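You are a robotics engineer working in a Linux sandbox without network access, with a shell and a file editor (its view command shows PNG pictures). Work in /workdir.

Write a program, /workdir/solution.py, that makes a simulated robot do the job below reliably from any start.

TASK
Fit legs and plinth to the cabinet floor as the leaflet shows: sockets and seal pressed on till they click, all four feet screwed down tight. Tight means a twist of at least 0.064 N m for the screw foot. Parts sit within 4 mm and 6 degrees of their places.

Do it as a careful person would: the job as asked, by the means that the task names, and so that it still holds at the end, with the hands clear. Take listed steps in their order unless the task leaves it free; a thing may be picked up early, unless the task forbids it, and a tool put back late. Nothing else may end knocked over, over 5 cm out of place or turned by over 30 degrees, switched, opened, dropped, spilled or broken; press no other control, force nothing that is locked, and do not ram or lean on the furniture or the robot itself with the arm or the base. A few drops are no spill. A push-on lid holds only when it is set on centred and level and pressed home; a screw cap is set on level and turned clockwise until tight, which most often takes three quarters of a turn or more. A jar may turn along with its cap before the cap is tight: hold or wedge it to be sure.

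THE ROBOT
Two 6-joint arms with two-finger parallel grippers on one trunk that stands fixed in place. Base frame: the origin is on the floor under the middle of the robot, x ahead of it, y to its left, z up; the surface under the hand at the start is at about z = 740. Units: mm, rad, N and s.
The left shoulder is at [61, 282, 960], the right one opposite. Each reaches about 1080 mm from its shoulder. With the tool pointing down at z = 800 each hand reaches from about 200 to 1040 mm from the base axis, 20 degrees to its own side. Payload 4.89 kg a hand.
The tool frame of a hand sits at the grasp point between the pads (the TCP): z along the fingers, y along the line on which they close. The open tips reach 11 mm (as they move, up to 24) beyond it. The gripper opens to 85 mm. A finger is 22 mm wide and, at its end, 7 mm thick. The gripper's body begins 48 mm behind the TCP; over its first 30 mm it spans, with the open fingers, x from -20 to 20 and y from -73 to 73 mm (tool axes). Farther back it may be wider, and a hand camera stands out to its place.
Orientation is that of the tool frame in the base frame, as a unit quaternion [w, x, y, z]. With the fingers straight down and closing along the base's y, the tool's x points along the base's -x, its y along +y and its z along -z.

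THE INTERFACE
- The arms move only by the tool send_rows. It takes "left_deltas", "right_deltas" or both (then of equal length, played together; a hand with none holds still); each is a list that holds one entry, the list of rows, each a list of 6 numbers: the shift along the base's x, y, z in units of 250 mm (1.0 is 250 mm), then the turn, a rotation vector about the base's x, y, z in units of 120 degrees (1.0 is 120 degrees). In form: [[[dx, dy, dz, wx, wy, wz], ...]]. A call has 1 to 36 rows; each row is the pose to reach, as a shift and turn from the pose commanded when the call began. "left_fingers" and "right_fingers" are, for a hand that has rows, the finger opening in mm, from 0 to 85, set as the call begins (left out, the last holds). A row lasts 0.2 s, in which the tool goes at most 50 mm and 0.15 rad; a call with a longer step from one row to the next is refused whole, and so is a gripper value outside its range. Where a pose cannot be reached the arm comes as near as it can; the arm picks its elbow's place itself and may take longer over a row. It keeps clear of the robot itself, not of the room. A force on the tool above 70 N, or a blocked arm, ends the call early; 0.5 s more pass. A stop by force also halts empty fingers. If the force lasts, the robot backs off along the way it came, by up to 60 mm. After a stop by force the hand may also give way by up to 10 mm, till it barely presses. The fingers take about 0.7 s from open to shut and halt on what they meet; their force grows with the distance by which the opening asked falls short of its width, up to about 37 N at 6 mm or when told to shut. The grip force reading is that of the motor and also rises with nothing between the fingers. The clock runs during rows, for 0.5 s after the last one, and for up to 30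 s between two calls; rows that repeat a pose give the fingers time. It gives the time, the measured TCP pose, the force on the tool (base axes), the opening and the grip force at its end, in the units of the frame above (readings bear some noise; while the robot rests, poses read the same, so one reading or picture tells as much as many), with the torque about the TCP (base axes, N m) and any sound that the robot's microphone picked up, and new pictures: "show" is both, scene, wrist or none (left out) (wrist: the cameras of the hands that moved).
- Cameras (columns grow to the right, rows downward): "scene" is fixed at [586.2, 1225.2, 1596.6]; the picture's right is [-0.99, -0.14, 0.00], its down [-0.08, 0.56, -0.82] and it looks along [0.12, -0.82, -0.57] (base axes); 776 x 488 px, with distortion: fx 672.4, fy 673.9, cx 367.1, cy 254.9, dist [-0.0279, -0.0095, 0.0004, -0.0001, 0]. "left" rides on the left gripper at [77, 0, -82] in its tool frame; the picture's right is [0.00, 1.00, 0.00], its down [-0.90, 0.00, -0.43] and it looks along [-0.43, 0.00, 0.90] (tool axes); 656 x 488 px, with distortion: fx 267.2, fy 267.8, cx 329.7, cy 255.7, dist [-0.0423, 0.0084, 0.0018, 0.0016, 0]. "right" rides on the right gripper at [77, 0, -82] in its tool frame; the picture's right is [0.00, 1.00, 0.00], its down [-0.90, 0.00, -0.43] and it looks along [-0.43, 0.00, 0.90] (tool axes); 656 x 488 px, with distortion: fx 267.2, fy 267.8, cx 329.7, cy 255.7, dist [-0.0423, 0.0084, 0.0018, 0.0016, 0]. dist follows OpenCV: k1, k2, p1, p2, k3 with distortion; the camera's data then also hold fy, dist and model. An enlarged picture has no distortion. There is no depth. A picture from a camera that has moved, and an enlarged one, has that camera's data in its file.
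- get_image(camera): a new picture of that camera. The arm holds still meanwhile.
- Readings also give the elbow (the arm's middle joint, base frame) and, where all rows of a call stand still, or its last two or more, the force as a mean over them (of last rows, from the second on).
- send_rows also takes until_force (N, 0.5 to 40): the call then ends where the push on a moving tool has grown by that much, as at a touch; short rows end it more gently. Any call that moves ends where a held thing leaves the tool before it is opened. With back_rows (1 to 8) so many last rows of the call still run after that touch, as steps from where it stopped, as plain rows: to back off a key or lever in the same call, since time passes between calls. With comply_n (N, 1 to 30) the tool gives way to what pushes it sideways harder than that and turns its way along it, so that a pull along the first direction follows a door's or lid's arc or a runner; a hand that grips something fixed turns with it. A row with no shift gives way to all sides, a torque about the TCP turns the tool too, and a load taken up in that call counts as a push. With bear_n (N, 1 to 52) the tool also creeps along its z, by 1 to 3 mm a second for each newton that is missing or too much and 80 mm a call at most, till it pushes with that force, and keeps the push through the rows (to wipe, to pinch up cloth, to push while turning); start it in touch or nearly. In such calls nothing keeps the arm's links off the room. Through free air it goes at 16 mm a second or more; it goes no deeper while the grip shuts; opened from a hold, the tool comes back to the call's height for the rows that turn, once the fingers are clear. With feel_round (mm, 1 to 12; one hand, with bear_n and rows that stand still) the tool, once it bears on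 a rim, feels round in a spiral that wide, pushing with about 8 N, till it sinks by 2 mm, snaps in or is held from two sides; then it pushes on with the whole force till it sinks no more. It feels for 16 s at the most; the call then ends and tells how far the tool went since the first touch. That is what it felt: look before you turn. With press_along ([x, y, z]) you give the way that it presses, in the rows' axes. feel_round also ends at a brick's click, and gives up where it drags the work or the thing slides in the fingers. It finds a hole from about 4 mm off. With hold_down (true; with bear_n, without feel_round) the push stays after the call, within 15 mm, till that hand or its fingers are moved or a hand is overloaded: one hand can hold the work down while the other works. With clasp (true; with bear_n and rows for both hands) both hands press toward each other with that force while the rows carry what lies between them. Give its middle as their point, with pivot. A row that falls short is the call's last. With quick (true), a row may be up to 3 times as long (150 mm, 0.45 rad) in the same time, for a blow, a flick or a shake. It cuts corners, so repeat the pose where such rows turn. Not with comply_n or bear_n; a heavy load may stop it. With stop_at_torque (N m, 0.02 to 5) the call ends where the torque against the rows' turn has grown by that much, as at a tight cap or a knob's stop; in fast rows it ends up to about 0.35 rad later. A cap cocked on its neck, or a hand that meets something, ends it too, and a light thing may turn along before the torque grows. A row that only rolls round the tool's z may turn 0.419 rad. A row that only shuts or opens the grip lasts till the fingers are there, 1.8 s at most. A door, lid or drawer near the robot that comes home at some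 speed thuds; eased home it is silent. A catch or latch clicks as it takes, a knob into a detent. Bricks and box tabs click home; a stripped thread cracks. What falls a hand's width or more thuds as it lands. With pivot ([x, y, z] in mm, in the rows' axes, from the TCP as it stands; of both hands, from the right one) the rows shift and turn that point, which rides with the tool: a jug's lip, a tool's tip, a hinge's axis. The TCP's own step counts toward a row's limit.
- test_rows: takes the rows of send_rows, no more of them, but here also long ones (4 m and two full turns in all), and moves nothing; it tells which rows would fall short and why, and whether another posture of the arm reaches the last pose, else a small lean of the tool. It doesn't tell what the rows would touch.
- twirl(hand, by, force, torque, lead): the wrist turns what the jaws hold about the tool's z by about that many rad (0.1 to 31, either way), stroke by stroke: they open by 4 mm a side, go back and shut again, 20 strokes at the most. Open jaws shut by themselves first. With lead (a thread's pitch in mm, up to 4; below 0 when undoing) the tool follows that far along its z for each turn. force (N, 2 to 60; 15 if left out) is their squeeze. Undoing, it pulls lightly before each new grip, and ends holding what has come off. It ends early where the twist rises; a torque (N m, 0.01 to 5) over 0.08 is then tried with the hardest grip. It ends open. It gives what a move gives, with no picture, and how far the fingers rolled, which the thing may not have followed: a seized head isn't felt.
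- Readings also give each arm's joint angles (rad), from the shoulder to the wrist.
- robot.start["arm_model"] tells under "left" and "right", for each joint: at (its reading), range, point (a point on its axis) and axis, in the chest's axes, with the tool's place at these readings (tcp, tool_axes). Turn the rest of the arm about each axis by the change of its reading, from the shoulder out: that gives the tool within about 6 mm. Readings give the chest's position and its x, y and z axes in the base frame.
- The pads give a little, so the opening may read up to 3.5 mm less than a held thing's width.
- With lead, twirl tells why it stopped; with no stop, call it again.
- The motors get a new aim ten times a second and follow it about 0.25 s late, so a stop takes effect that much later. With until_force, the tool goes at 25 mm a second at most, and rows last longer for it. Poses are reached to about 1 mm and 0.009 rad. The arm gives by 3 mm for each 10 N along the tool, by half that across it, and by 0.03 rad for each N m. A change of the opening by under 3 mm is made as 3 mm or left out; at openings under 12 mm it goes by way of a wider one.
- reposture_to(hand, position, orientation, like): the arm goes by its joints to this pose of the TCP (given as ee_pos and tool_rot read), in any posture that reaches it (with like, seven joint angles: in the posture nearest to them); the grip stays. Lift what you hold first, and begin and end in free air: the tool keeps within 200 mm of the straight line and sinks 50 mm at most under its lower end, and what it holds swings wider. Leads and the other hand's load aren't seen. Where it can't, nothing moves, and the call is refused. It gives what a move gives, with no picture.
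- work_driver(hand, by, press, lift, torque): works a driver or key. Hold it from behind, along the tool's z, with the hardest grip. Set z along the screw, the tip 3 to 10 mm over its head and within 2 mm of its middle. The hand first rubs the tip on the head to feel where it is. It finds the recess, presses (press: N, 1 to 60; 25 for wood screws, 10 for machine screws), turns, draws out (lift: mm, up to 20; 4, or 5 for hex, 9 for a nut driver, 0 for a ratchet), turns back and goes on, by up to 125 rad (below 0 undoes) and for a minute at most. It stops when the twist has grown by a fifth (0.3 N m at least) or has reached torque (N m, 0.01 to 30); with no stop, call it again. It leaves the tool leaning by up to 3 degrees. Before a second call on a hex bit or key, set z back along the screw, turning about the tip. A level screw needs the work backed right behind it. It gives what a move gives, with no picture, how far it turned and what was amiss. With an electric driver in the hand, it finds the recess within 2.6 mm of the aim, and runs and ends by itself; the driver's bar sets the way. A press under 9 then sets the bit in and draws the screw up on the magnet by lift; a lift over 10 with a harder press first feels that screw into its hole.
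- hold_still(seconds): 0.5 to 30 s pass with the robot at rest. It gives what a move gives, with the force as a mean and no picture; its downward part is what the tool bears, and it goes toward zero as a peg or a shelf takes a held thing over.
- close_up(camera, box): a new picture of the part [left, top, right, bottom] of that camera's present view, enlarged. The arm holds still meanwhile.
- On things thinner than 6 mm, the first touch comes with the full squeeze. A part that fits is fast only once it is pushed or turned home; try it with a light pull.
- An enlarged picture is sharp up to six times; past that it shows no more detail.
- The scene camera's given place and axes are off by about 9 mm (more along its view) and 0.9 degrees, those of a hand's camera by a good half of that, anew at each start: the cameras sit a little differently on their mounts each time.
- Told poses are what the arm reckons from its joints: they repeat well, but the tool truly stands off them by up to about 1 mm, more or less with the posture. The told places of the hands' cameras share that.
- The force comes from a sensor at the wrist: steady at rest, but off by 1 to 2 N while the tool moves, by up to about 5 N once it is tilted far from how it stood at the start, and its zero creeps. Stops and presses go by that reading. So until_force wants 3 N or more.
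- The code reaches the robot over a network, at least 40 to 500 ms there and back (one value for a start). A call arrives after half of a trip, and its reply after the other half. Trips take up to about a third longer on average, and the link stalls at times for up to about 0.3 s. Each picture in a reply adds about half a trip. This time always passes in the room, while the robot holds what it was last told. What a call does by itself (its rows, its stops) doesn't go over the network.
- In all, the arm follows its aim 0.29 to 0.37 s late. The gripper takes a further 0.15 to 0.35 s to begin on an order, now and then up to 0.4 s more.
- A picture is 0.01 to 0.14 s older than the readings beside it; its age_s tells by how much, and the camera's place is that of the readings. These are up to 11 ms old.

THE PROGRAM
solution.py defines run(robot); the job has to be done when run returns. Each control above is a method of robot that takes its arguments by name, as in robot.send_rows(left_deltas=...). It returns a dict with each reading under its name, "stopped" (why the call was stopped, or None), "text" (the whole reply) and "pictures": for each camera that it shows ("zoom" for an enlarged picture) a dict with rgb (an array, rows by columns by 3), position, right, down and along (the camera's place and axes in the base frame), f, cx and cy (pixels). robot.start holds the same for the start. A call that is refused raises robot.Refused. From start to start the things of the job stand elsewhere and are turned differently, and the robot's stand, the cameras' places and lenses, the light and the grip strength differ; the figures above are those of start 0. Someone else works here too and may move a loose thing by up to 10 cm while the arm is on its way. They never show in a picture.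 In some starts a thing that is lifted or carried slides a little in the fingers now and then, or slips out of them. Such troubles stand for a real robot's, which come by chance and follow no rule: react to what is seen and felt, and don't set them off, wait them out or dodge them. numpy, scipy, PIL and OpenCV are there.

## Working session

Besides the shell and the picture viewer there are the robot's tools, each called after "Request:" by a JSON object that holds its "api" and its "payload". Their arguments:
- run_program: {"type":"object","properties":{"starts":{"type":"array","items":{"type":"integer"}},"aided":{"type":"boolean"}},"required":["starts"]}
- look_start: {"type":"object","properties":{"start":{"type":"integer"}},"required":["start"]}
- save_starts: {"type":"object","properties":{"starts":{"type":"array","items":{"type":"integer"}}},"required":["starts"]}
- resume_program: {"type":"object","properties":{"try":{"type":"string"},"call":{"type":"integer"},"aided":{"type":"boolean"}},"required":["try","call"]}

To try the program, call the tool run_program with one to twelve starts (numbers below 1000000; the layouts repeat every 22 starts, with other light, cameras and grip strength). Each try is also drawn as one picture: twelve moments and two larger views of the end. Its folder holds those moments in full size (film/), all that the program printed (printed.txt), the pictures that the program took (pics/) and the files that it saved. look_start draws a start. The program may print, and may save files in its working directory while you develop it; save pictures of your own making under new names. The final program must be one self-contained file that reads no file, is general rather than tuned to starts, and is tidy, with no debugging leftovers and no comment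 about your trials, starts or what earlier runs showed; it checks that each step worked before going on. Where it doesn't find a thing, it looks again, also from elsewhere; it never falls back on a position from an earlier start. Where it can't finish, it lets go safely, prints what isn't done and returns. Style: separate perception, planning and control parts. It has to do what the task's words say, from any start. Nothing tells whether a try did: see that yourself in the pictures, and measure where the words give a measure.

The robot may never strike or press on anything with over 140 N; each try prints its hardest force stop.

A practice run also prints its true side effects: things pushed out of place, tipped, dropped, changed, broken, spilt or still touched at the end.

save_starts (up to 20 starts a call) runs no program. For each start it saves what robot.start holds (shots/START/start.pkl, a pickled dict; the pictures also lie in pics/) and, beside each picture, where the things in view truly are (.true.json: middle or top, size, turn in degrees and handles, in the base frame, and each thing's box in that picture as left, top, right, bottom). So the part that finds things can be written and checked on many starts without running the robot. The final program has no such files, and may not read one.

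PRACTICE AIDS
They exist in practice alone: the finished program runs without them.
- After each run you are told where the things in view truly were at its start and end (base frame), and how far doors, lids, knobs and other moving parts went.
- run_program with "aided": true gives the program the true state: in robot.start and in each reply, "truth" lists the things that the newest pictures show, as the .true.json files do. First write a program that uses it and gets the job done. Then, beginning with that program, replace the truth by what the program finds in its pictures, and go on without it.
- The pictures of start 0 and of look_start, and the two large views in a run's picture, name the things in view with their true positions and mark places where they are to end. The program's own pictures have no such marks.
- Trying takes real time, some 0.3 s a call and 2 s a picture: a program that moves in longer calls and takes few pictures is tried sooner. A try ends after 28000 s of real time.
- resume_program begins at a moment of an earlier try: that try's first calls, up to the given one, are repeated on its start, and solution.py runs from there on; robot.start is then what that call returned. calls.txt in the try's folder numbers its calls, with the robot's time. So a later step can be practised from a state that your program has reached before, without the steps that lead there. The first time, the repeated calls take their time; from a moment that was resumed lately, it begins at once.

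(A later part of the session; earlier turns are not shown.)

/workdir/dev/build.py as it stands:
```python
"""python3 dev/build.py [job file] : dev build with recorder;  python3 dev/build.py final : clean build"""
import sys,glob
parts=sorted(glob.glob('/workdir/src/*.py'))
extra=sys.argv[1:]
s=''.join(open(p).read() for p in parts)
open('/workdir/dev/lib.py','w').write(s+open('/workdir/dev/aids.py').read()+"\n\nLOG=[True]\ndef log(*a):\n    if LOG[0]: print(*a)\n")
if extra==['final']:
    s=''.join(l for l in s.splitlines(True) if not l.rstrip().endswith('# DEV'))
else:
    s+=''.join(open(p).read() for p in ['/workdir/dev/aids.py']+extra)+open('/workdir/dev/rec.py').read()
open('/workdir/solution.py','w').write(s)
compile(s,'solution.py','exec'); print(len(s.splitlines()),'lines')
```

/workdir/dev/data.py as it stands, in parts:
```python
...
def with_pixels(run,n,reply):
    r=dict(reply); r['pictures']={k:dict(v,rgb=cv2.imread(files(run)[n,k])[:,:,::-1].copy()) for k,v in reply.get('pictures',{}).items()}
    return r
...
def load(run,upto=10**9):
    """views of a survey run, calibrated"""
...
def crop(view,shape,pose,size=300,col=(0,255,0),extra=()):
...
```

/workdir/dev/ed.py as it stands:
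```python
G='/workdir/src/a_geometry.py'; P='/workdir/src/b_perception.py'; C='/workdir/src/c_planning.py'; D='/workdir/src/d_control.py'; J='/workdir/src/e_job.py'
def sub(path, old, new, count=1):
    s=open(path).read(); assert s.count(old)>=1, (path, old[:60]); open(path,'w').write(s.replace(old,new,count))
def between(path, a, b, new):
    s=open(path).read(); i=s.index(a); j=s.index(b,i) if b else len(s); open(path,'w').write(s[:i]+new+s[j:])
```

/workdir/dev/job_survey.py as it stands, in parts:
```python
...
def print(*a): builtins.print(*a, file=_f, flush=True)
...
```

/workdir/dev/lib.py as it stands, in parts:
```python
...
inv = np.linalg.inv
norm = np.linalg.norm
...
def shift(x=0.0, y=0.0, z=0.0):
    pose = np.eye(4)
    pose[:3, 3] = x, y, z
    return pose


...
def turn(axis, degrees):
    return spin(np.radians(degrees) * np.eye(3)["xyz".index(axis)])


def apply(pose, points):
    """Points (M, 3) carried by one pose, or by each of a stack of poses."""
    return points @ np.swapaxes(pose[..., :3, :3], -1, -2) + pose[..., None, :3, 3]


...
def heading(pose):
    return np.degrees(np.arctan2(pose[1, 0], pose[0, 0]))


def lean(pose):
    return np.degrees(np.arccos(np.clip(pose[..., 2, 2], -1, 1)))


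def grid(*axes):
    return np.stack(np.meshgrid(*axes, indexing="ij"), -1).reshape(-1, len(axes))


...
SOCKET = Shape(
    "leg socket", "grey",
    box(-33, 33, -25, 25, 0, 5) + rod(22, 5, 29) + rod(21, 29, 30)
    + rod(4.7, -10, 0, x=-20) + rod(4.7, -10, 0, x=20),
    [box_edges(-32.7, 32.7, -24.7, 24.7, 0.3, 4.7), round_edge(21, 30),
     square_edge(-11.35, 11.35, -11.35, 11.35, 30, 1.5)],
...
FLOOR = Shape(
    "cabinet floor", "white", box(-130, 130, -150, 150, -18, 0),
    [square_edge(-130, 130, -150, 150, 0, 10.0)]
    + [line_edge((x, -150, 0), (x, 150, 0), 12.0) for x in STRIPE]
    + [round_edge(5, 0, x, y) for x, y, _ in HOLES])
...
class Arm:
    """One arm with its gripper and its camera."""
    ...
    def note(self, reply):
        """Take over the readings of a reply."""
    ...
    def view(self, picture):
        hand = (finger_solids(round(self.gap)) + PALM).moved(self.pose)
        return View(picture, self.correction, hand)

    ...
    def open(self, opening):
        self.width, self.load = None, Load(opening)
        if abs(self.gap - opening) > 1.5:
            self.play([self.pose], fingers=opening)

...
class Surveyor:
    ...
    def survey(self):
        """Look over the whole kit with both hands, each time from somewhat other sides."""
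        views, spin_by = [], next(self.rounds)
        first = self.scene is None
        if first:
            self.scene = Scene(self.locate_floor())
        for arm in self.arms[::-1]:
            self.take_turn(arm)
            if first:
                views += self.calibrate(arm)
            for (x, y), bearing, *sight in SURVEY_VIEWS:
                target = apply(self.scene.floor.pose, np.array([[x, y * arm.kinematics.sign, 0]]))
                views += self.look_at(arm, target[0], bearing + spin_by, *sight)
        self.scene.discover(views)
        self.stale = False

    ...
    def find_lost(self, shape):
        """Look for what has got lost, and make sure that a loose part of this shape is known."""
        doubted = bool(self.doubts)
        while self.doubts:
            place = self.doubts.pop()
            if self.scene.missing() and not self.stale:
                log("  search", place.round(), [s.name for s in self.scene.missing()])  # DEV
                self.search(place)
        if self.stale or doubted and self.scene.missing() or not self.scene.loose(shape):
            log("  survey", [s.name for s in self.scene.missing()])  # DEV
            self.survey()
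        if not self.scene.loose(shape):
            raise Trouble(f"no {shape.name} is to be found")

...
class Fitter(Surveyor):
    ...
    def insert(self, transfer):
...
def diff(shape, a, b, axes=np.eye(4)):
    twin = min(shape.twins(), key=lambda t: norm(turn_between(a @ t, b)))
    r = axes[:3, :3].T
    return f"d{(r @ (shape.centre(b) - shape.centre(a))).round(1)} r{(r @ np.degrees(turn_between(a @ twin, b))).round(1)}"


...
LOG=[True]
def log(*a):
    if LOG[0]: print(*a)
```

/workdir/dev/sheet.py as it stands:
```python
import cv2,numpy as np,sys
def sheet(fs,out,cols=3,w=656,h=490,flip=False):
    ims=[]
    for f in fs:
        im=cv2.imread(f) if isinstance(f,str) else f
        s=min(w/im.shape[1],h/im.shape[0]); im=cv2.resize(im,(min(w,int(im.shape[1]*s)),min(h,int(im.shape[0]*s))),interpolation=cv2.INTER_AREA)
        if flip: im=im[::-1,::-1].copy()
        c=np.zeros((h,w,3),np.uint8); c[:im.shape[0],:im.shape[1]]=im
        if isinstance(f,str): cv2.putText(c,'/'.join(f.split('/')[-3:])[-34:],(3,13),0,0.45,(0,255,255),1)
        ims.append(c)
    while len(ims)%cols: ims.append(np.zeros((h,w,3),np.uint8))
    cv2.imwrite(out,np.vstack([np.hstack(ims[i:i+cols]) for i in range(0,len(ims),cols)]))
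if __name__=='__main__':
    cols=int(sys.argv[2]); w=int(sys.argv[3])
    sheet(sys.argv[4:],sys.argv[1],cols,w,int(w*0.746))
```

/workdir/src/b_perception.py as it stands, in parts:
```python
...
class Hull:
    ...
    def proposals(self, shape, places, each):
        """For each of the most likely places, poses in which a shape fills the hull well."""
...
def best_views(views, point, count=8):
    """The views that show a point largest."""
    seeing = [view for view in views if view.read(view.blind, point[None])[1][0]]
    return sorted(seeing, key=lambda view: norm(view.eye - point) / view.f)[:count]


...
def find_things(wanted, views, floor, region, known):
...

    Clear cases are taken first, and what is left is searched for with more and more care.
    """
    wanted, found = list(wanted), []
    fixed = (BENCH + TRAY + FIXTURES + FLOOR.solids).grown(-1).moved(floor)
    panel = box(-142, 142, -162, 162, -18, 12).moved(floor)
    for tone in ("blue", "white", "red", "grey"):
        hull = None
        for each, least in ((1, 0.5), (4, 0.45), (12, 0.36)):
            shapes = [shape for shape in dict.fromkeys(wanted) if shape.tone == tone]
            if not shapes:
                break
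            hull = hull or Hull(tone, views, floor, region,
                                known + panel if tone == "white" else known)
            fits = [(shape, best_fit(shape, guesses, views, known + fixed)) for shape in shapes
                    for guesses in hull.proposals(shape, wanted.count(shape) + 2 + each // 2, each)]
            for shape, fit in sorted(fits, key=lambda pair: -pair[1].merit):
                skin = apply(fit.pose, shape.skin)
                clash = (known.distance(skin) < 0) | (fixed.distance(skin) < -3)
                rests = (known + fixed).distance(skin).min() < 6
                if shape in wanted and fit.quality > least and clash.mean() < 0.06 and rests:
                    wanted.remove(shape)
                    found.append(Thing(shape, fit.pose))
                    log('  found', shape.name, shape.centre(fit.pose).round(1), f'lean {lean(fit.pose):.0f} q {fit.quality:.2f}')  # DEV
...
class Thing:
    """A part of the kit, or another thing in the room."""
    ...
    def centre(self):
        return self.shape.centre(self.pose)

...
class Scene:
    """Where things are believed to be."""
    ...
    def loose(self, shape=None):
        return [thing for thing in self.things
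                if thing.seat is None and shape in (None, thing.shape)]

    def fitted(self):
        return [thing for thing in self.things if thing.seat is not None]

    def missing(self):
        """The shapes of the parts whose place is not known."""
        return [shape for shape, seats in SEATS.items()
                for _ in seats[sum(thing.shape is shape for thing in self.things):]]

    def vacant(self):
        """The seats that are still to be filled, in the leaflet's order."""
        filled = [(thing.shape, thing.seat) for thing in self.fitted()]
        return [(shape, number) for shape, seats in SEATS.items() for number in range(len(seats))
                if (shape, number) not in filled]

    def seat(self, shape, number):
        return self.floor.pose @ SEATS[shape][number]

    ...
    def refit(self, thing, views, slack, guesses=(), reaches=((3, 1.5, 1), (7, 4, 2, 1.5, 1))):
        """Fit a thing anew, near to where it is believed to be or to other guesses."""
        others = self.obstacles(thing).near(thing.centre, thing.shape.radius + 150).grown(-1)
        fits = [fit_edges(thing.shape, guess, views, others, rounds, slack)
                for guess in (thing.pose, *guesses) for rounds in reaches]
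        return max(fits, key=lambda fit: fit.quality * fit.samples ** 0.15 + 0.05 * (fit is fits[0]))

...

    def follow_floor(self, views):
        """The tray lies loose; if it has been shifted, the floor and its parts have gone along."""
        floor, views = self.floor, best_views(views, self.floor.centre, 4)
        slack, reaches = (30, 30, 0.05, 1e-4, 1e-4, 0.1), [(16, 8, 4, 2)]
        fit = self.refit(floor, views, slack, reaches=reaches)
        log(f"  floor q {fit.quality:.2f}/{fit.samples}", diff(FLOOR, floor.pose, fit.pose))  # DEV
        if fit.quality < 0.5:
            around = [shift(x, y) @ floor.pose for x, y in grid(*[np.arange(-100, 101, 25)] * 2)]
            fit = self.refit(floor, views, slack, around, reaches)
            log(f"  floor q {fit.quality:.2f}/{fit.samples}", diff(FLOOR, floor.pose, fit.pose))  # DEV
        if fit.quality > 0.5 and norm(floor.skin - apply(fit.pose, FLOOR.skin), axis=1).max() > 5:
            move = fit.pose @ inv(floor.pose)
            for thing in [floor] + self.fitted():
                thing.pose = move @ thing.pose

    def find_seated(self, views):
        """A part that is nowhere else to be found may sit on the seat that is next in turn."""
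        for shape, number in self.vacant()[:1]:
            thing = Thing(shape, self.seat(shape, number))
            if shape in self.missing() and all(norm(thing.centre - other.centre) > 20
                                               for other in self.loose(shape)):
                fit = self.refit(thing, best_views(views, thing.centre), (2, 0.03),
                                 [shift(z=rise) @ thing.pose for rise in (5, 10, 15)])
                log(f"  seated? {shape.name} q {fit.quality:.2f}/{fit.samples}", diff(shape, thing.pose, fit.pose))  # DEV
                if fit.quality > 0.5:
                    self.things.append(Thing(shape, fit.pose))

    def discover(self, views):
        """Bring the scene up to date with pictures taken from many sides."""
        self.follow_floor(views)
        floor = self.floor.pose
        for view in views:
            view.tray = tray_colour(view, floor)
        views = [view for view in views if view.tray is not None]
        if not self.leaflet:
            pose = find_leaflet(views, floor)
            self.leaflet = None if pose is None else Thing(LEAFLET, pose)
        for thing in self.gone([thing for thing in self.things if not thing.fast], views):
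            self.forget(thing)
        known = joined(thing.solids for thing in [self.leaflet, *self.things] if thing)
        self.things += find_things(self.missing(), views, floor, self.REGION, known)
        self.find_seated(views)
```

```bash
cd /workdir && cat > dev/test_refind.py <<'E'
"""discover() on a later stretch of a run, with the parts before a given one believed fitted"""
import sys; sys.path.insert(0,'/workdir/dev')
from data import *
def later(run,a,b):
    views,floor,truth,R=load(run,54); corr={v.side:inv(v.told)@v.pose for v in views}
    arms={s:Arm(R,s) for s in('left','right')}; out=[]
    for n,(name,kw,r) in enumerate(R.log[:b+1]):
        if 'left_ee_pos' in r:
            for x in arms.values(): x.note(r)
        if n>=a and name=='get_image':
            x=arms[kw['camera']]; x.correction=corr[x.side]; out.append(x.view(with_pixels(run,n,r)['pictures'][x.side]))
    return [v for v in views if not v.zoomed],out,floor,R
for arg in sys.argv[1:]:
    run,a,b,nfit=arg.split(':'); first,views,floor,R=later('runs/'+run,int(a),int(b))
    lib.LOG[0]=False; sc=Scene(floor); sc.discover(first)
    for sh,k in sc.vacant()[:int(nfit)]:
        t=sc.loose(sh)[0]; t.pose=sc.seat(sh,k); t.seat=k
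    for t in sc.loose(): sc.things.remove(t)
    lib.LOG[0]=True; print('==',arg,len(views)); t0=time.time(); sc.discover(views); print(sc.floor.pose[:3,3].round(1),heading(sc.floor.pose).round(1),[s.name for s in sc.missing()],len(sc.fitted()),'%.0fs'%(time.time()-t0))
    print('truth floor',[(t['centre'],t['yaw']) for _,_,r in R.log[int(a):int(b)] for t in r.get('truth',[]) if 'floor' in t['name']][:1])
E
export OMP_NUM_THREADS=1; (python3 dev/test_refind.py 016_start44:593:603:15 016_start44:604:636:15  016_start47:313:324:8 > /tmp/m1.txt 2>&1 & python3 dev/test_refind.py 016_start48:637:647:14 016_start48:648:678:14 016_start48:424:435:10 > /tmp/m2.txt 2>&1; wait; cat /tmp/m1.txt /tmp/m2.txt)
```

```text
floor [' 60:0.54/-180', '118:0.89/-0', ' 23:0.34/-0', '  8:0.28/-180', ' 13:0.31/0', '  3:0.26/-180', ' 17:0.33/-180', ' 53:0.52/-0', ' 15:0.32/-180', ' 44:0.50/-0', '-14:0.19/146', '-11:0.20/-34', ' -6:0.22/17', '-10:0.20/-163', '-14:0.19/17', '-12:0.20/-164', '-26:0.15/-0', '-25:0.15/-180', '-19:0.16/-32', '-22:0.16/149', ' -8:0.21/-34', '-14:0.19/163', ' -8:0.22/163', ' -8:0.22/-17', '104:0.91/0', ' 24:0.40/-180', '  4:0.30/-180', ' 32:0.56/1', '  3:0.27/0', '  6:0.29/-180', ' 31:0.42/1', '  3:0.27/-179', ' -5:0.22/-164', ' -1:0.24/-164', '  3:0.28/17', '  4:0.27/16', '-12:0.17/-167', ' -7:0.20/14', '-11:0.18/-39', ' -5:0.21/141', '-15:0.17/-39', ' -8:0.19/141', ' -8:0.19/-39', ' 32:0.39/-180', '-23:0.16/-180', '-14:0.19/0', ' 26:0.38/0', ' -1:0.24/-179', ' 95:0.63/-180', '180:0.97/1', '  9:0.29/179', ' 35:0.39/-0', ' 47:0.44/-180', ' 59:0.49/1', ' 22:0.34/0', ' 29:0.36/-180', ' 16:0.31/-180', ' 15:0.31/0', ' 80:0.57/1', ' 11:0.29/-179', ' 79:0.57/1', '  6:0.27/-180', ' -7:0.22/147', ' -3:0.24/-33', ' -8:0.22/34', '-13:0.20/9', '-10:0.21/7', '-10:0.21/-172', ' -3:0.24/-173',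 ' -3:0.24/179', '-16:0.19/-3', '-15:0.19/178']
== 016_start44:593:603:15 6
  floor q 0.73/253 d[-1.5  1.7 -0. ] r[-0.   0.   0.2]
  seated? plinth seal q 0.85/1489 d[-2.1  1.4  0.1] r[-0.1 -1.4  0. ]
[794.4 -31.6 769.5] -0.1 [] 15 3s
truth floor []
floor [' 60:0.54/-180', '118:0.89/-0', ' 23:0.34/-0', '  8:0.28/-180', ' 13:0.31/0', '  3:0.26/-180', ' 17:0.33/-180', ' 53:0.52/-0', ' 15:0.32/-180', ' 44:0.50/-0', '-14:0.19/146', '-11:0.20/-34', ' -6:0.22/17', '-10:0.20/-163', '-14:0.19/17', '-12:0.20/-164', '-26:0.15/-0', '-25:0.15/-180', '-19:0.16/-32', '-22:0.16/149', ' -8:0.21/-34', '-14:0.19/163', ' -8:0.22/163', ' -8:0.22/-17', '104:0.91/0', ' 24:0.40/-180', '  4:0.30/-180', ' 32:0.56/1', '  3:0.27/0', '  6:0.29/-180', ' 31:0.42/1', '  3:0.27/-179', ' -5:0.22/-164', ' -1:0.24/-164', '  3:0.28/17', '  4:0.27/16', '-12:0.17/-167', ' -7:0.20/14', '-11:0.18/-39', ' -5:0.21/141', '-15:0.17/-39', ' -8:0.19/141', ' -8:0.19/-39', ' 32:0.39/-180', '-23:0.16/-180', '-14:0.19/0', ' 26:0.38/0', ' -1:0.24/-179', ' 95:0.63/-180', '180:0.97/1', '  9:0.29/179', ' 35:0.39/-0', ' 47:0.44/-180', ' 59:0.49/1', ' 22:0.34/0', ' 29:0.36/-180', ' 16:0.31/-180', ' 15:0.31/0', ' 80:0.57/1', ' 11:0.29/-179', ' 79:0.57/1', '  6:0.27/-180', ' -7:0.22/147', ' -3:0.24/-33', ' -8:0.22/34', '-13:0.20/9', '-10:0.21/7', '-10:0.21/-172', ' -3:0.24/-173', ' -3:0.24/179', '-16:0.19/-3', '-15:0.19/178']
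== 016_start44:604:636:15 15
  floor q 0.77/197 d[-1.8  0.9  0. ] r[-0. -0.  0.]
   watch plinth board 0 [891. -32. 827.] 0.44/1257
  seated? plinth seal q 0.74/1712 d[-2.6  0.1  0.8] r[-0.2 -1.  -0.1]
[794.4 -31.6 769.5] -0.1 [] 15 3s
truth floor []
floor [' 71:0.57/-180', '108:0.83/-0', ' 20:0.40/180', ' 20:0.42/-0', '  9:0.29/0', ' -2:0.24/180', ' 40:0.45/-0', ' 11:0.30/-180', '-15:0.18/146', ' -3:0.23/-35', ' -9:0.20/-33', '-15:0.18/147', ' 24:0.39/2', ' -4:0.23/-178', ' -9:0.19/-0', ' -2:0.23/179', ' -5:0.22/33', '-22:0.14/1', '-27:0.12/-177', '  1:0.25/180', '  5:0.27/179', ' -2:0.24/0', '  4:0.27/-1', '  7:0.31/179', '148:0.96/-0', ' 43:0.47/179', ' 22:0.35/-0', ' 13:0.30/180', ' 26:0.39/179', ' 34:0.45/-0', ' 71:0.57/-0', '  6:0.28/179', ' 35:0.60/0', '  5:0.32/180', '  5:0.28/-0', '  7:0.30/180', ' 10:0.31/179', ' 73:0.63/-0', ' -3:0.24/147', '  3:0.26/-33', '  3:0.29/-164', '  6:0.30/16', '  5:0.27/15', '-22:0.16/-163', ' -9:0.20/-163', ' -9:0.21/16', '-13:0.19/16', ' -1:0.24/33', '176:0.96/-1', ' 81:0.58/179', ' 33:0.38/-1', '  7:0.28/179', ' 34:0.39/-180', ' 60:0.49/-1', ' 33:0.38/-1', ' 28:0.36/180', '  7:0.28/-1', ' -1:0.25/179', ' 80:0.57/-1', '  6:0.27/178', '  4:0.27/179', ' 81:0.57/-1', '-11:0.21/146', ' -4:0.23/-34', '-12:0.20/-34', '-16:0.19/147', '-17:0.18/-148', '-12:0.20/32', '-21:0.17/143', '-10:0.21/-36', '  4:0.27/-4', '-11:0.20/177']
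== 016_start47:313:324:8 6
  floor q 0.84/413 d[-1.4  1.5  0. ] r[-0.  -0.  -0.1]
  found plinth clip [705.2 283.1 764.8] lean 0 q 0.68
  found plinth clip [ 963.3 -194.1  772.9] lean 29 q 0.52
  found screw foot [ 784.5 -138.9  769.8] lean 0 q 0.68
  found screw foot [978.9 -37.4 768.7] lean 105 q 0.47
[794.9  69.2 770. ] -0.0 ['screw foot', 'screw foot', 'plinth board', 'plinth seal'] 8 18s
truth floor []
floor [' 60:0.52/-179', '119:0.87/-0', '  5:0.27/-179', ' 15:0.32/0', ' 27:0.36/-0', ' 12:0.30/-179', ' 39:0.46/-1', ' 15:0.32/-179', ' -7:0.22/-34', '-10:0.21/146', ' -2:0.24/-17', '  3:0.27/-15', '-12:0.20/163', ' -8:0.22/163', ' -8:0.20/1', ' 24:0.42/-1', ' 20:0.37/180', ' -5:0.22/179', '-17:0.17/-147', '-19:0.16/-148', ' -8:0.21/179', ' 22:0.38/180', ' 18:0.36/-0', '-11:0.20/1', ' 50:0.48/180', ' 83:0.71/0', '  1:0.26/176', '  3:0.27/-4', '  3:0.26/-0', ' -4:0.23/-180', '-16:0.16/35', '-24:0.14/-145', ' 26:0.37/180', ' 28:0.38/-1', '-23:0.15/147', '-22:0.14/-32', '  4:0.29/176', '  5:0.30/-4', ' 36:0.44/-0', ' 16:0.32/180', '  6:0.28/-179', ' 19:0.36/1', ' 15:0.34/-180', ' 11:0.33/1', ' -5:0.22/-20', '-15:0.17/159', '-13:0.16/67', ' -8:0.19/67', ' 84:0.59/180', '172:0.94/-0', ' 33:0.38/-2', ' 15:0.31/178', ' 50:0.45/-0', ' 29:0.36/179', ' 20:0.33/-1', ' 14:0.30/180', ' 83:0.58/-1', '  9:0.28/180', ' 22:0.34/180', ' 13:0.30/-1', '  7:0.28/179', ' 77:0.56/-1', '-11:0.20/-147', '  0:0.25/33', '-17:0.18/-34', '-14:0.19/146', ' -8:0.22/-34', '-14:0.20/-148', '  6:0.27/93', '-12:0.20/-88', '-17:0.18/-16', '-15:0.19/-18']
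Traceback (most recent call last):
  File "/workdir/dev/test_refind.py", line 17, in <module>
    t=sc.loose(sh)[0]; t.pose=sc.seat(sh,k); t.seat=k
      ~~~~~~~~~~~~^^^
IndexError: list index out of range
```

```bash
cd /workdir && sed -i 's/^def later(run,a,b):/def later(run,a,b):\n    lib.LOG[0]=False/' dev/test_refind.py && head -22 runs/016_start48/dev.txt | cut -c1-100; python3 - <<'E'
import sys; sys.path.insert(0,'/workdir/dev')
from data import *
lib.LOG[0]=False
views,floor,truth,R=load('runs/016_start48',54)
lib.LOG[0]=True
print(len(views)); sc=Scene(floor); sc.discover([v for v in views if not v.zoomed])
E
```

```text
calibrated right 5 [ 1.55  1.18 -9.89] [796.48 -30.47 769.98]
calibrated left 5 [0.67 4.79 1.29] [796.42 -30.06 769.63]
  found plinth board [ 796.  -434.4  813.2] lean 0 q 0.65
  found plinth seal [ 795.8 -385.4  766.3] lean 2 q 0.74
  found plinth clip [ 884.5 -226.9  764.3] lean 0 q 0.66
  found plinth clip [846.1 164.  764. ] lean 0 q 0.63
  found leg socket [725.6 173.2 771.4] lean 0 q 0.58
  found leg socket [628.4 267.9 765.5] lean 25 q 0.59
  found leg tube [927.9 206.6 802.5] lean 0 q 0.59
  found leg tube [1018.7  301.1  755.8] lean 89 q 0.52
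  found leg tube [746.2 325.7 802.4] lean 0 q 0.61
  found leg tube [813.1 354.1 801.8] lean 0 q 0.60
  found leg socket [729.4 431.2 765.5] lean 25 q 0.54
  found screw foot [ 786.2 -324.2  768.9] lean 0 q 0.67
  found screw foot [ 691.  -324.1  768.8] lean 0 q 0.65
  found screw foot [ 691.1 -238.   768.8] lean 0 q 0.66
  found screw foot [ 786.  -238.1  768.7] lean 0 q 0.66
  found leg socket [607.5 416.2 759.3] lean 27 q 0.52
leg socket 0 [77 s]: right from [726. 173. 771.] tilt 0 cost 0.0 
  inspect q 0.79/231 d[-0.4  0.1  0.1] r[-0.1  0.5 -0.2]
  at grasp [ 0.3  0.3 -0.3]
  lifted 43.5 [ 0.4 -0.1 -0.7]
24
  floor q 0.89/972 d[-0.1  0.3  0. ] r[-0.  -0.   0.1]
  found plinth board [ 796.2 -434.4  813.2] lean 0 q 0.66
  found plinth seal [ 795.9 -385.5  766.2] lean 2 q 0.77
  found plinth clip [ 884.7 -226.8  764.1] lean 0 q 0.68
  found plinth clip [846.  164.2 763.9] lean 1 q 0.65
  found leg socket [725.3 173.  771.5] lean 1 q 0.60
  found leg tube [927.8 206.9 802.5] lean 0 q 0.63
  found leg tube [745.8 325.9 802.3] lean 0 q 0.64
  found leg socket [628.4 267.7 765.6] lean 25 q 0.59
  found leg tube [812.8 354.2 801.6] lean 0 q 0.60
  found leg socket [729.2 431.1 765.7] lean 25 q 0.51
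  found screw foot [ 786.3 -324.4  768.8] lean 0 q 0.69
  found screw foot [ 691.3 -238.2  768.8] lean 0 q 0.67
  found screw foot [ 691.3 -324.3  768.9] lean 0 q 0.65
  found screw foot [ 786.3 -238.2  768.6] lean 0 q 0.68
  found leg tube [1018.4  301.4  755.9] lean 89 q 0.57
  seated? leg socket q 0.03/1758 d[ 1.8  2.5 -1.2] r[-0.7 -0.2  0.4]
```

```bash
cd /workdir && cat > /tmp/t10.py <<'E'
import sys; sys.path.insert(0,'/workdir/dev')
from data import *
lib.LOG[0]=False
views,floor,truth,R=load('runs/016_start48',54)
views=[v for v in views if not v.zoomed]
print([t for t in truth if 'socket' in t['name']])
c=np.array([607.5,416.2,759.3])
bf=lib.best_fit
def spy(shape,guesses,views,others):
    f=bf(shape,guesses,views,others)
    if norm(shape.centre(guesses[0])-c)<45: print(shape.name,len(guesses),shape.centre(guesses[0]).round(),[round(float(lean(g))) for g in guesses],'->',shape.centre(f.pose).round(),round(float(lean(f.pose))),round(f.quality,2),f.samples)
    return f
lib.best_fit=spy
sc=Scene(floor); sc.discover(views)
ims=[crop(v,SOCKET,shift(*c-SOCKET.middle),250,None) for v in best_views(views,c)]
cv2.imwrite('/tmp/o.png',np.vstack([np.hstack(ims[:4]),np.hstack((ims+ims)[4:8])]))
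E
python3 /tmp/t10.py
```

```text
[{'name': 'leg socket', 'centre': [724.0, 173.0, 772.0], 'size': [66.0, 50.0, 40.0], 'yaw': 74.0, 'tilt': 0, 'foot_top_z': [752.0, 792.0]}, {'name': 'leg socket', 'centre': [627.0, 268.0, 766.0], 'size': [66.0, 50.0, 40.0], 'yaw': 124.0, 'tilt': 24, 'foot_top_z': [731.0, 801.0]}, {'name': 'leg socket', 'centre': [728.0, 431.0, 766.0], 'size': [66.0, 50.0, 40.0], 'yaw': -136.0, 'tilt': 24, 'foot_top_z': [731.0, 801.0]}, {'name': 'leg socket', 'centre': [606.0, 416.0, 760.0], 'size': [66.0, 50.0, 40.0], 'yaw': -101.0, 'tilt': 25, 'foot_top_z': [731.0, 788.0]}]
leg socket 4 [611. 407. 768.] [108, 108, 0, 108] -> [609. 406. 759.] 110 0.34 1254
leg tube 4 [614. 411. 775.] [135, 45, 112, 79] -> [618. 397. 774.] 83 0.27 1380
leg socket 12 [611. 407. 768.] [108, 108, 0, 108, 72, 108, 18, 144, 90, 90, 90, 36] -> [609. 406. 759.] 110 0.34 1271
leg socket 12 [614. 429. 753.] [0, 18, 36, 36, 54, 54, 144, 36, 72, 18, 72, 36] -> [606. 430. 746.] 38 0.26 1469
```

View /tmp/o.png

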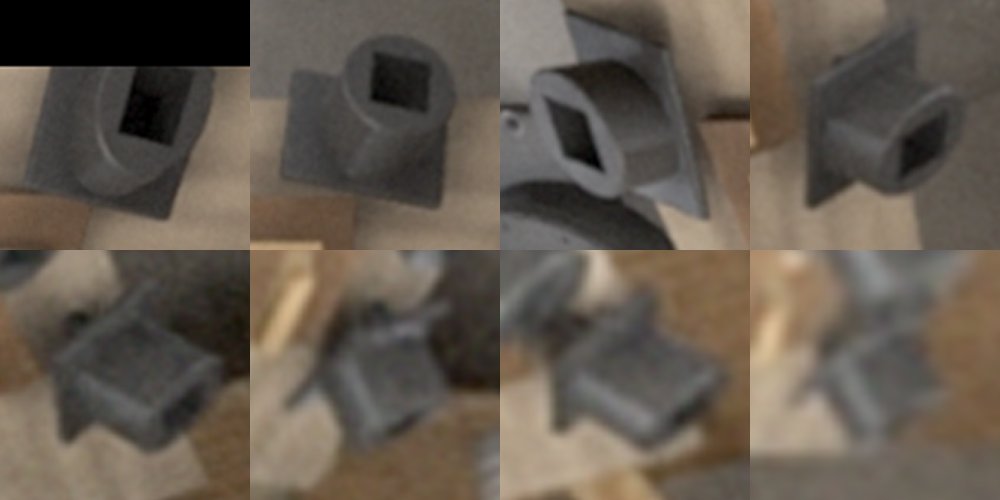

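```bash
cd /workdir && cd dev && python3 - <<'E'
from ed import *
sub(P,'((1, 0.5), (4, 0.45), (12, 0.36))','((1, 0.5), (4, 0.45), (12, 0.42), (36, 0.36))')
sub(P,'hull.proposals(shape, wanted.count(shape) + 2 + each // 2, each)]','hull.proposals(shape, wanted.count(shape) + min(2 + each // 2, 8), each)]')
sub(J,'''        self.survey()
        steps =''','''        self.survey()
        self.stale = bool(self.scene.missing())
        steps =''')
E
cd .. && python3 dev/build.py && time python3 /tmp/t10.py | tail -n +2
```

```text
2356 lines
leg socket 4 [611. 407. 768.] [108, 108, 0, 108] -> [609. 406. 759.] 110 0.34 1254
leg tube 4 [614. 411. 775.] [135, 45, 112, 79] -> [618. 397. 774.] 83 0.27 1380
leg socket 12 [611. 407. 768.] [108, 108, 0, 108, 72, 108, 18, 144, 90, 90, 90, 36] -> [609. 406. 759.] 110 0.34 1271
leg socket 12 [614. 429. 753.] [0, 18, 36, 36, 54, 54, 144, 36, 72, 18, 72, 36] -> [606. 430. 746.] 38 0.26 1469
leg socket 36 [611. 407. 768.] [108, 108, 0, 108, 72, 108, 18, 144, 90, 90, 90, 36, 108, 126, 54, 0, 54, 90, 54, 144, 0, 36, 126, 36, 108, 162, 72, 36, 126, 108, 126, 144, 18, 126, 126, 108] -> [607. 416. 759.] 26 0.52 1522
leg socket 36 [614. 429. 753.] [0, 18, 36, 36, 54, 54, 144, 36, 72, 18, 72, 36, 108, 126, 18, 72, 162, 72, 0, 126, 126, 72, 54, 144, 72, 126, 36, 108, 126, 180, 72, 54, 54, 162, 144, 36] -> [607. 416. 759.] 26 0.52 1523
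real	1m5.354s
user	1m5.738s
sys	0m0.373s
```

```bash
cd /workdir && export OMP_NUM_THREADS=1; (python3 dev/test_refind.py 016_start48:637:647:14  016_start48:424:435:10 > /tmp/m1.txt 2>&1 & python3 dev/test_refind.py 016_start48:648:678:14 > /tmp/m2.txt 2>&1; wait; cat /tmp/m1.txt /tmp/m2.txt | cut -c1-200)
```

```text
== 016_start48:637:647:14 6
  floor q 0.09/455 d[-0.  -5.9  0. ] r[-0.   0.  -4.2]
  floor q 0.28/728 d[ 45.1 -20.5   0. ] r[-0. -0.  5.]
   watch plinth clip 0 [ 854. -130.  812.] 0.07/655
   watch leg socket 0 [ 841. -130.  780.] 0.06/527
   watch leg tube 0 [ 841. -130.  828.] 0.12/130
   watch leg socket 1 [841.  70. 780.] 0.05/76
   watch leg tube 2 [ 711. -130.  828.] 0.12/105
   watch leg socket 2 [ 711. -130.  780.] 0.06/373
   watch screw foot 0 [ 841. -130.  873.] 0.08/565
   watch screw foot 2 [ 711. -130.  873.] 0.08/344
  found plinth board [ 884.6 -354.7  813.3] lean 0 q 0.66
  seated? leg socket q 0.04/1232 d[-1.2  0.4 -1.5] r[1.1 0.  1.3]
[796.4 -30.2 769.8] 0.0 ['leg socket', 'leg socket', 'leg socket', 'leg tube', 'leg tube', 'plinth clip', 'screw foot', 'screw foot', 'plinth seal'] 6 100s
truth floor []
== 016_start48:424:435:10 6
  floor q 0.63/392 d[-1.1 -0.5  0. ] r[-0.  -0.  -0.3]
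  found plinth board [ 797.  -434.6  813.8] lean 0 q 0.63
  found plinth seal [ 796.5 -385.6  766.4] lean 1 q 0.70
  found screw foot [ 786.9 -324.6  769.2] lean 0 q 0.71
  found screw foot [ 786.9 -238.5  769. ] lean 0 q 0.68
  found screw foot [ 691.9 -324.5  768.9] lean 0 q 0.70
  found screw foot [ 711.2 -262.1  769.1] lean 0 q 0.71
[796.4 -30.2 769.8] 0.0 [] 10 7s
truth floor []
== 016_start48:648:678:14 14
  floor q 0.07/424 d[ -1.5 -11.6  -0. ] r[ 0.   0.  -0.2]
  floor q 0.24/663 d[ 47.4 -49.2   0. ] r[ 0. -0.  5.]
   watch plinth clip 0 [ 854. -130.  812.] 0.07/553
   watch plinth clip 1 [854.  70. 812.] 0.06/387
   watch leg socket 0 [ 841. -130.  780.] 0.05/436
   watch leg tube 0 [ 841. -130.  828.] 0.04/125
   watch leg tube 1 [841.  70. 828.] 0.03/139
   watch leg socket 1 [841.  70. 780.] 0.04/438
   watch leg tube 2 [ 711. -130.  828.] 0.11/248
   watch leg socket 2 [ 711. -130.  780.] 0.07/523
   watch screw foot 0 [ 841. -130.  873.] 0.05/357
   watch screw foot 1 [841.  70. 873.] 0.08/328
   watch screw foot 2 [ 711. -130.  873.] 0.08/418
   watch screw foot 3 [711.  70. 873.] 0.11/361
   watch leg tube 3 [711.  70. 828.] 0.04/209
   watch leg socket 3 [711.  70. 780.] 0.08/373
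  found plinth board [ 884.7 -354.7  813.3] lean 0 q 0.61
  found leg socket [726.1 161.2 773. ] lean 152 q 0.37
  seated? leg socket q 0.07/1626 d[ 1.8 -1.9 -1.4] r[1.2 0.7 1. ]
[796.4 -30.2 769.8] 0.0 ['leg socket', 'leg socket', 'leg socket', 'leg tube', 'leg tube', 'leg tube', 'leg tube', 'plinth clip', 'plinth clip', 'screw foot', 'screw foot', 'screw foot', 'screw foot',
truth floor []
```

```bash
cd /workdir && python3 - <<'E'
import pickle
L=pickle.load(open('/workdir/runs/016_start48/log.pkl','rb'))
seen=set()
for n,(nm,k,r) in enumerate(L):
    for t in r.get('truth',[]):
        if t['name'] not in ('leg socket','leg tube','plinth clip','screw foot','plinth board','plinth seal'):
            key=(t['name'],tuple(t['centre']),t['yaw'])
            if key not in seen: seen.add(key); print(n,key)
E
```

```text
30 ('cabinet floor', (795.0, -30.0, 761.0), -90.0)
46 ('leg leaflet', (1105.0, 33.0, 873.0), -82.0)
49 ('leg kit board', (795.0, -30.0, 759.0), -90.0)
696 ('cabinet floor', (832.0, 46.0, 761.0), -85.0)
784 ('cabinet floor', (832.0, 47.0, 761.0), -85.0)
```

```bash
cd /workdir/dev && python3 - <<'E'
from ed import *
between(P,'    def follow_floor(self, views):','    def find_seated(','''    def follow_floor(self, views):
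        """The tray lies loose; if it has been shifted, the floor and its parts have gone along."""
        floor, views = self.floor, best_views(views, self.floor.centre, 6)
        slack, reaches = (30, 30, 0.05, 1e-4, 1e-4, 0.1), [(14, 8, 4, 2)]
        fit = self.refit(floor, views, slack, reaches=reaches)
        log(f"  floor q {fit.quality:.2f}/{fit.samples}", diff(FLOOR, floor.pose, fit.pose))  # DEV
        if fit.quality < 0.4:
            around = [floor.pose @ shift(x, y) @ turn("z", yaw)
                      for x, y, yaw in grid(range(-48, 49, 16), range(-48, 49, 16), (-6, 0, 6))]
            fit = self.refit(floor, views, slack, around, reaches)
            log(f"  floor q {fit.quality:.2f}/{fit.samples}", diff(FLOOR, floor.pose, fit.pose))  # DEV
        shifted = norm(floor.skin - apply(fit.pose, FLOOR.skin), axis=1).max() > 5
        if shifted and fit.quality > 0.5 and fit.samples > 150:
            move = fit.pose @ inv(floor.pose)
            for thing in [floor] + self.fitted():
                thing.pose = move @ thing.pose

''')
sub(P,'''        self.follow_floor(views)
''','')
sub(J,'''        self.scene.discover(views)
        self.stale = False''','''        self.scene.follow_floor(views)
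        self.scene.discover(views)
        self.stale = False''')
E
cd .. && python3 dev/build.py && cat > /tmp/t11.py <<'E'
import sys; sys.argv=sys.argv[:1]; sys.path.insert(0,'/workdir/dev')
from test_refind import *
first,views,floor,R=later('runs/016_start48',648,678); lib.LOG[0]=True
for d in [(0,40),(20,110),(33,72),(70,50)]:
    sc=Scene(shift(*d)@floor)
    for sh,k in sc.vacant()[:14]: sc.things.append(Thing(sh,sc.seat(sh,k),k))
    t0=time.time(); sc.follow_floor(views); print(sc.floor.pose[:3,3].round(1),heading(sc.floor.pose).round(1),time.time()-t0)
E
python3 /tmp/t11.py
```

```text
2358 lines
  floor q 0.09/573 d[-1.2  9.8  0. ] r[ 0. -0. -0.]
  floor q 0.41/871 d[36.1 37.1  0. ] r[ 0.  -0.   5.3]
[796.4   9.8 769.8] 0.0 10.699336528778076
  floor q 0.21/712 d[  7. -12.  -0.] r[0.  0.  1.8]
  floor q 0.55/790 d[ 16.  -32.9   0. ] r[-0.  -0.   5.3]
[832.4  46.8 769.8] 5.3 10.90840744972229
  floor q 0.74/665 d[3.  5.3 0. ] r[-0.  -0.   5.3]
[832.4  47.  769.8] 5.3 0.07144737243652344
  floor q 0.16/614 d[ 2.7 12.8  0. ] r[ 0.  -0.  -0.9]
  floor q 0.43/703 d[-34.   27.3   0. ] r[-0.  -0.   5.3]
[866.4  19.8 769.8] 0.0 9.73179006576538
```

```bash
cd /workdir/dev && python3 - <<'E'
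from ed import *
sub(P,'        if fit.quality < 0.4:\n            around','        if fit.quality < 0.35:\n            around')
sub(P,'if shifted and fit.quality > 0.5 and','if shifted and fit.quality > 0.38 and')
E
cd .. && python3 dev/build.py && python3 -m pyflakes solution.py 2>/dev/null | head; OMP_NUM_THREADS=1 python3 dev/mock.py runs/013_start22; (setsid nohup sh -c 'for i in $(seq 1 240); do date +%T; free -m | sed -n 2p; ps -eo rss,pcpu,comm --sort=-rss | sed -n 2,3p; sleep 15; done' > /tmp/mem.txt 2>&1 &)
```

```text
2358 lines
start22 [795. -31.] cpu 18s sim 908s [] cr0:0 cl0:0 cr0:0 cl0:0 tl20:1 tl10:0 tl60:6 tl75:8 cr10:4 cr10:8 fr0:0 ^r0 fr10:0 ^l0 fr0:0 ^r0 fr0:0 ^l0 v85 v85 or20x-22:2 sr30x4:2 v92 ^r9
```

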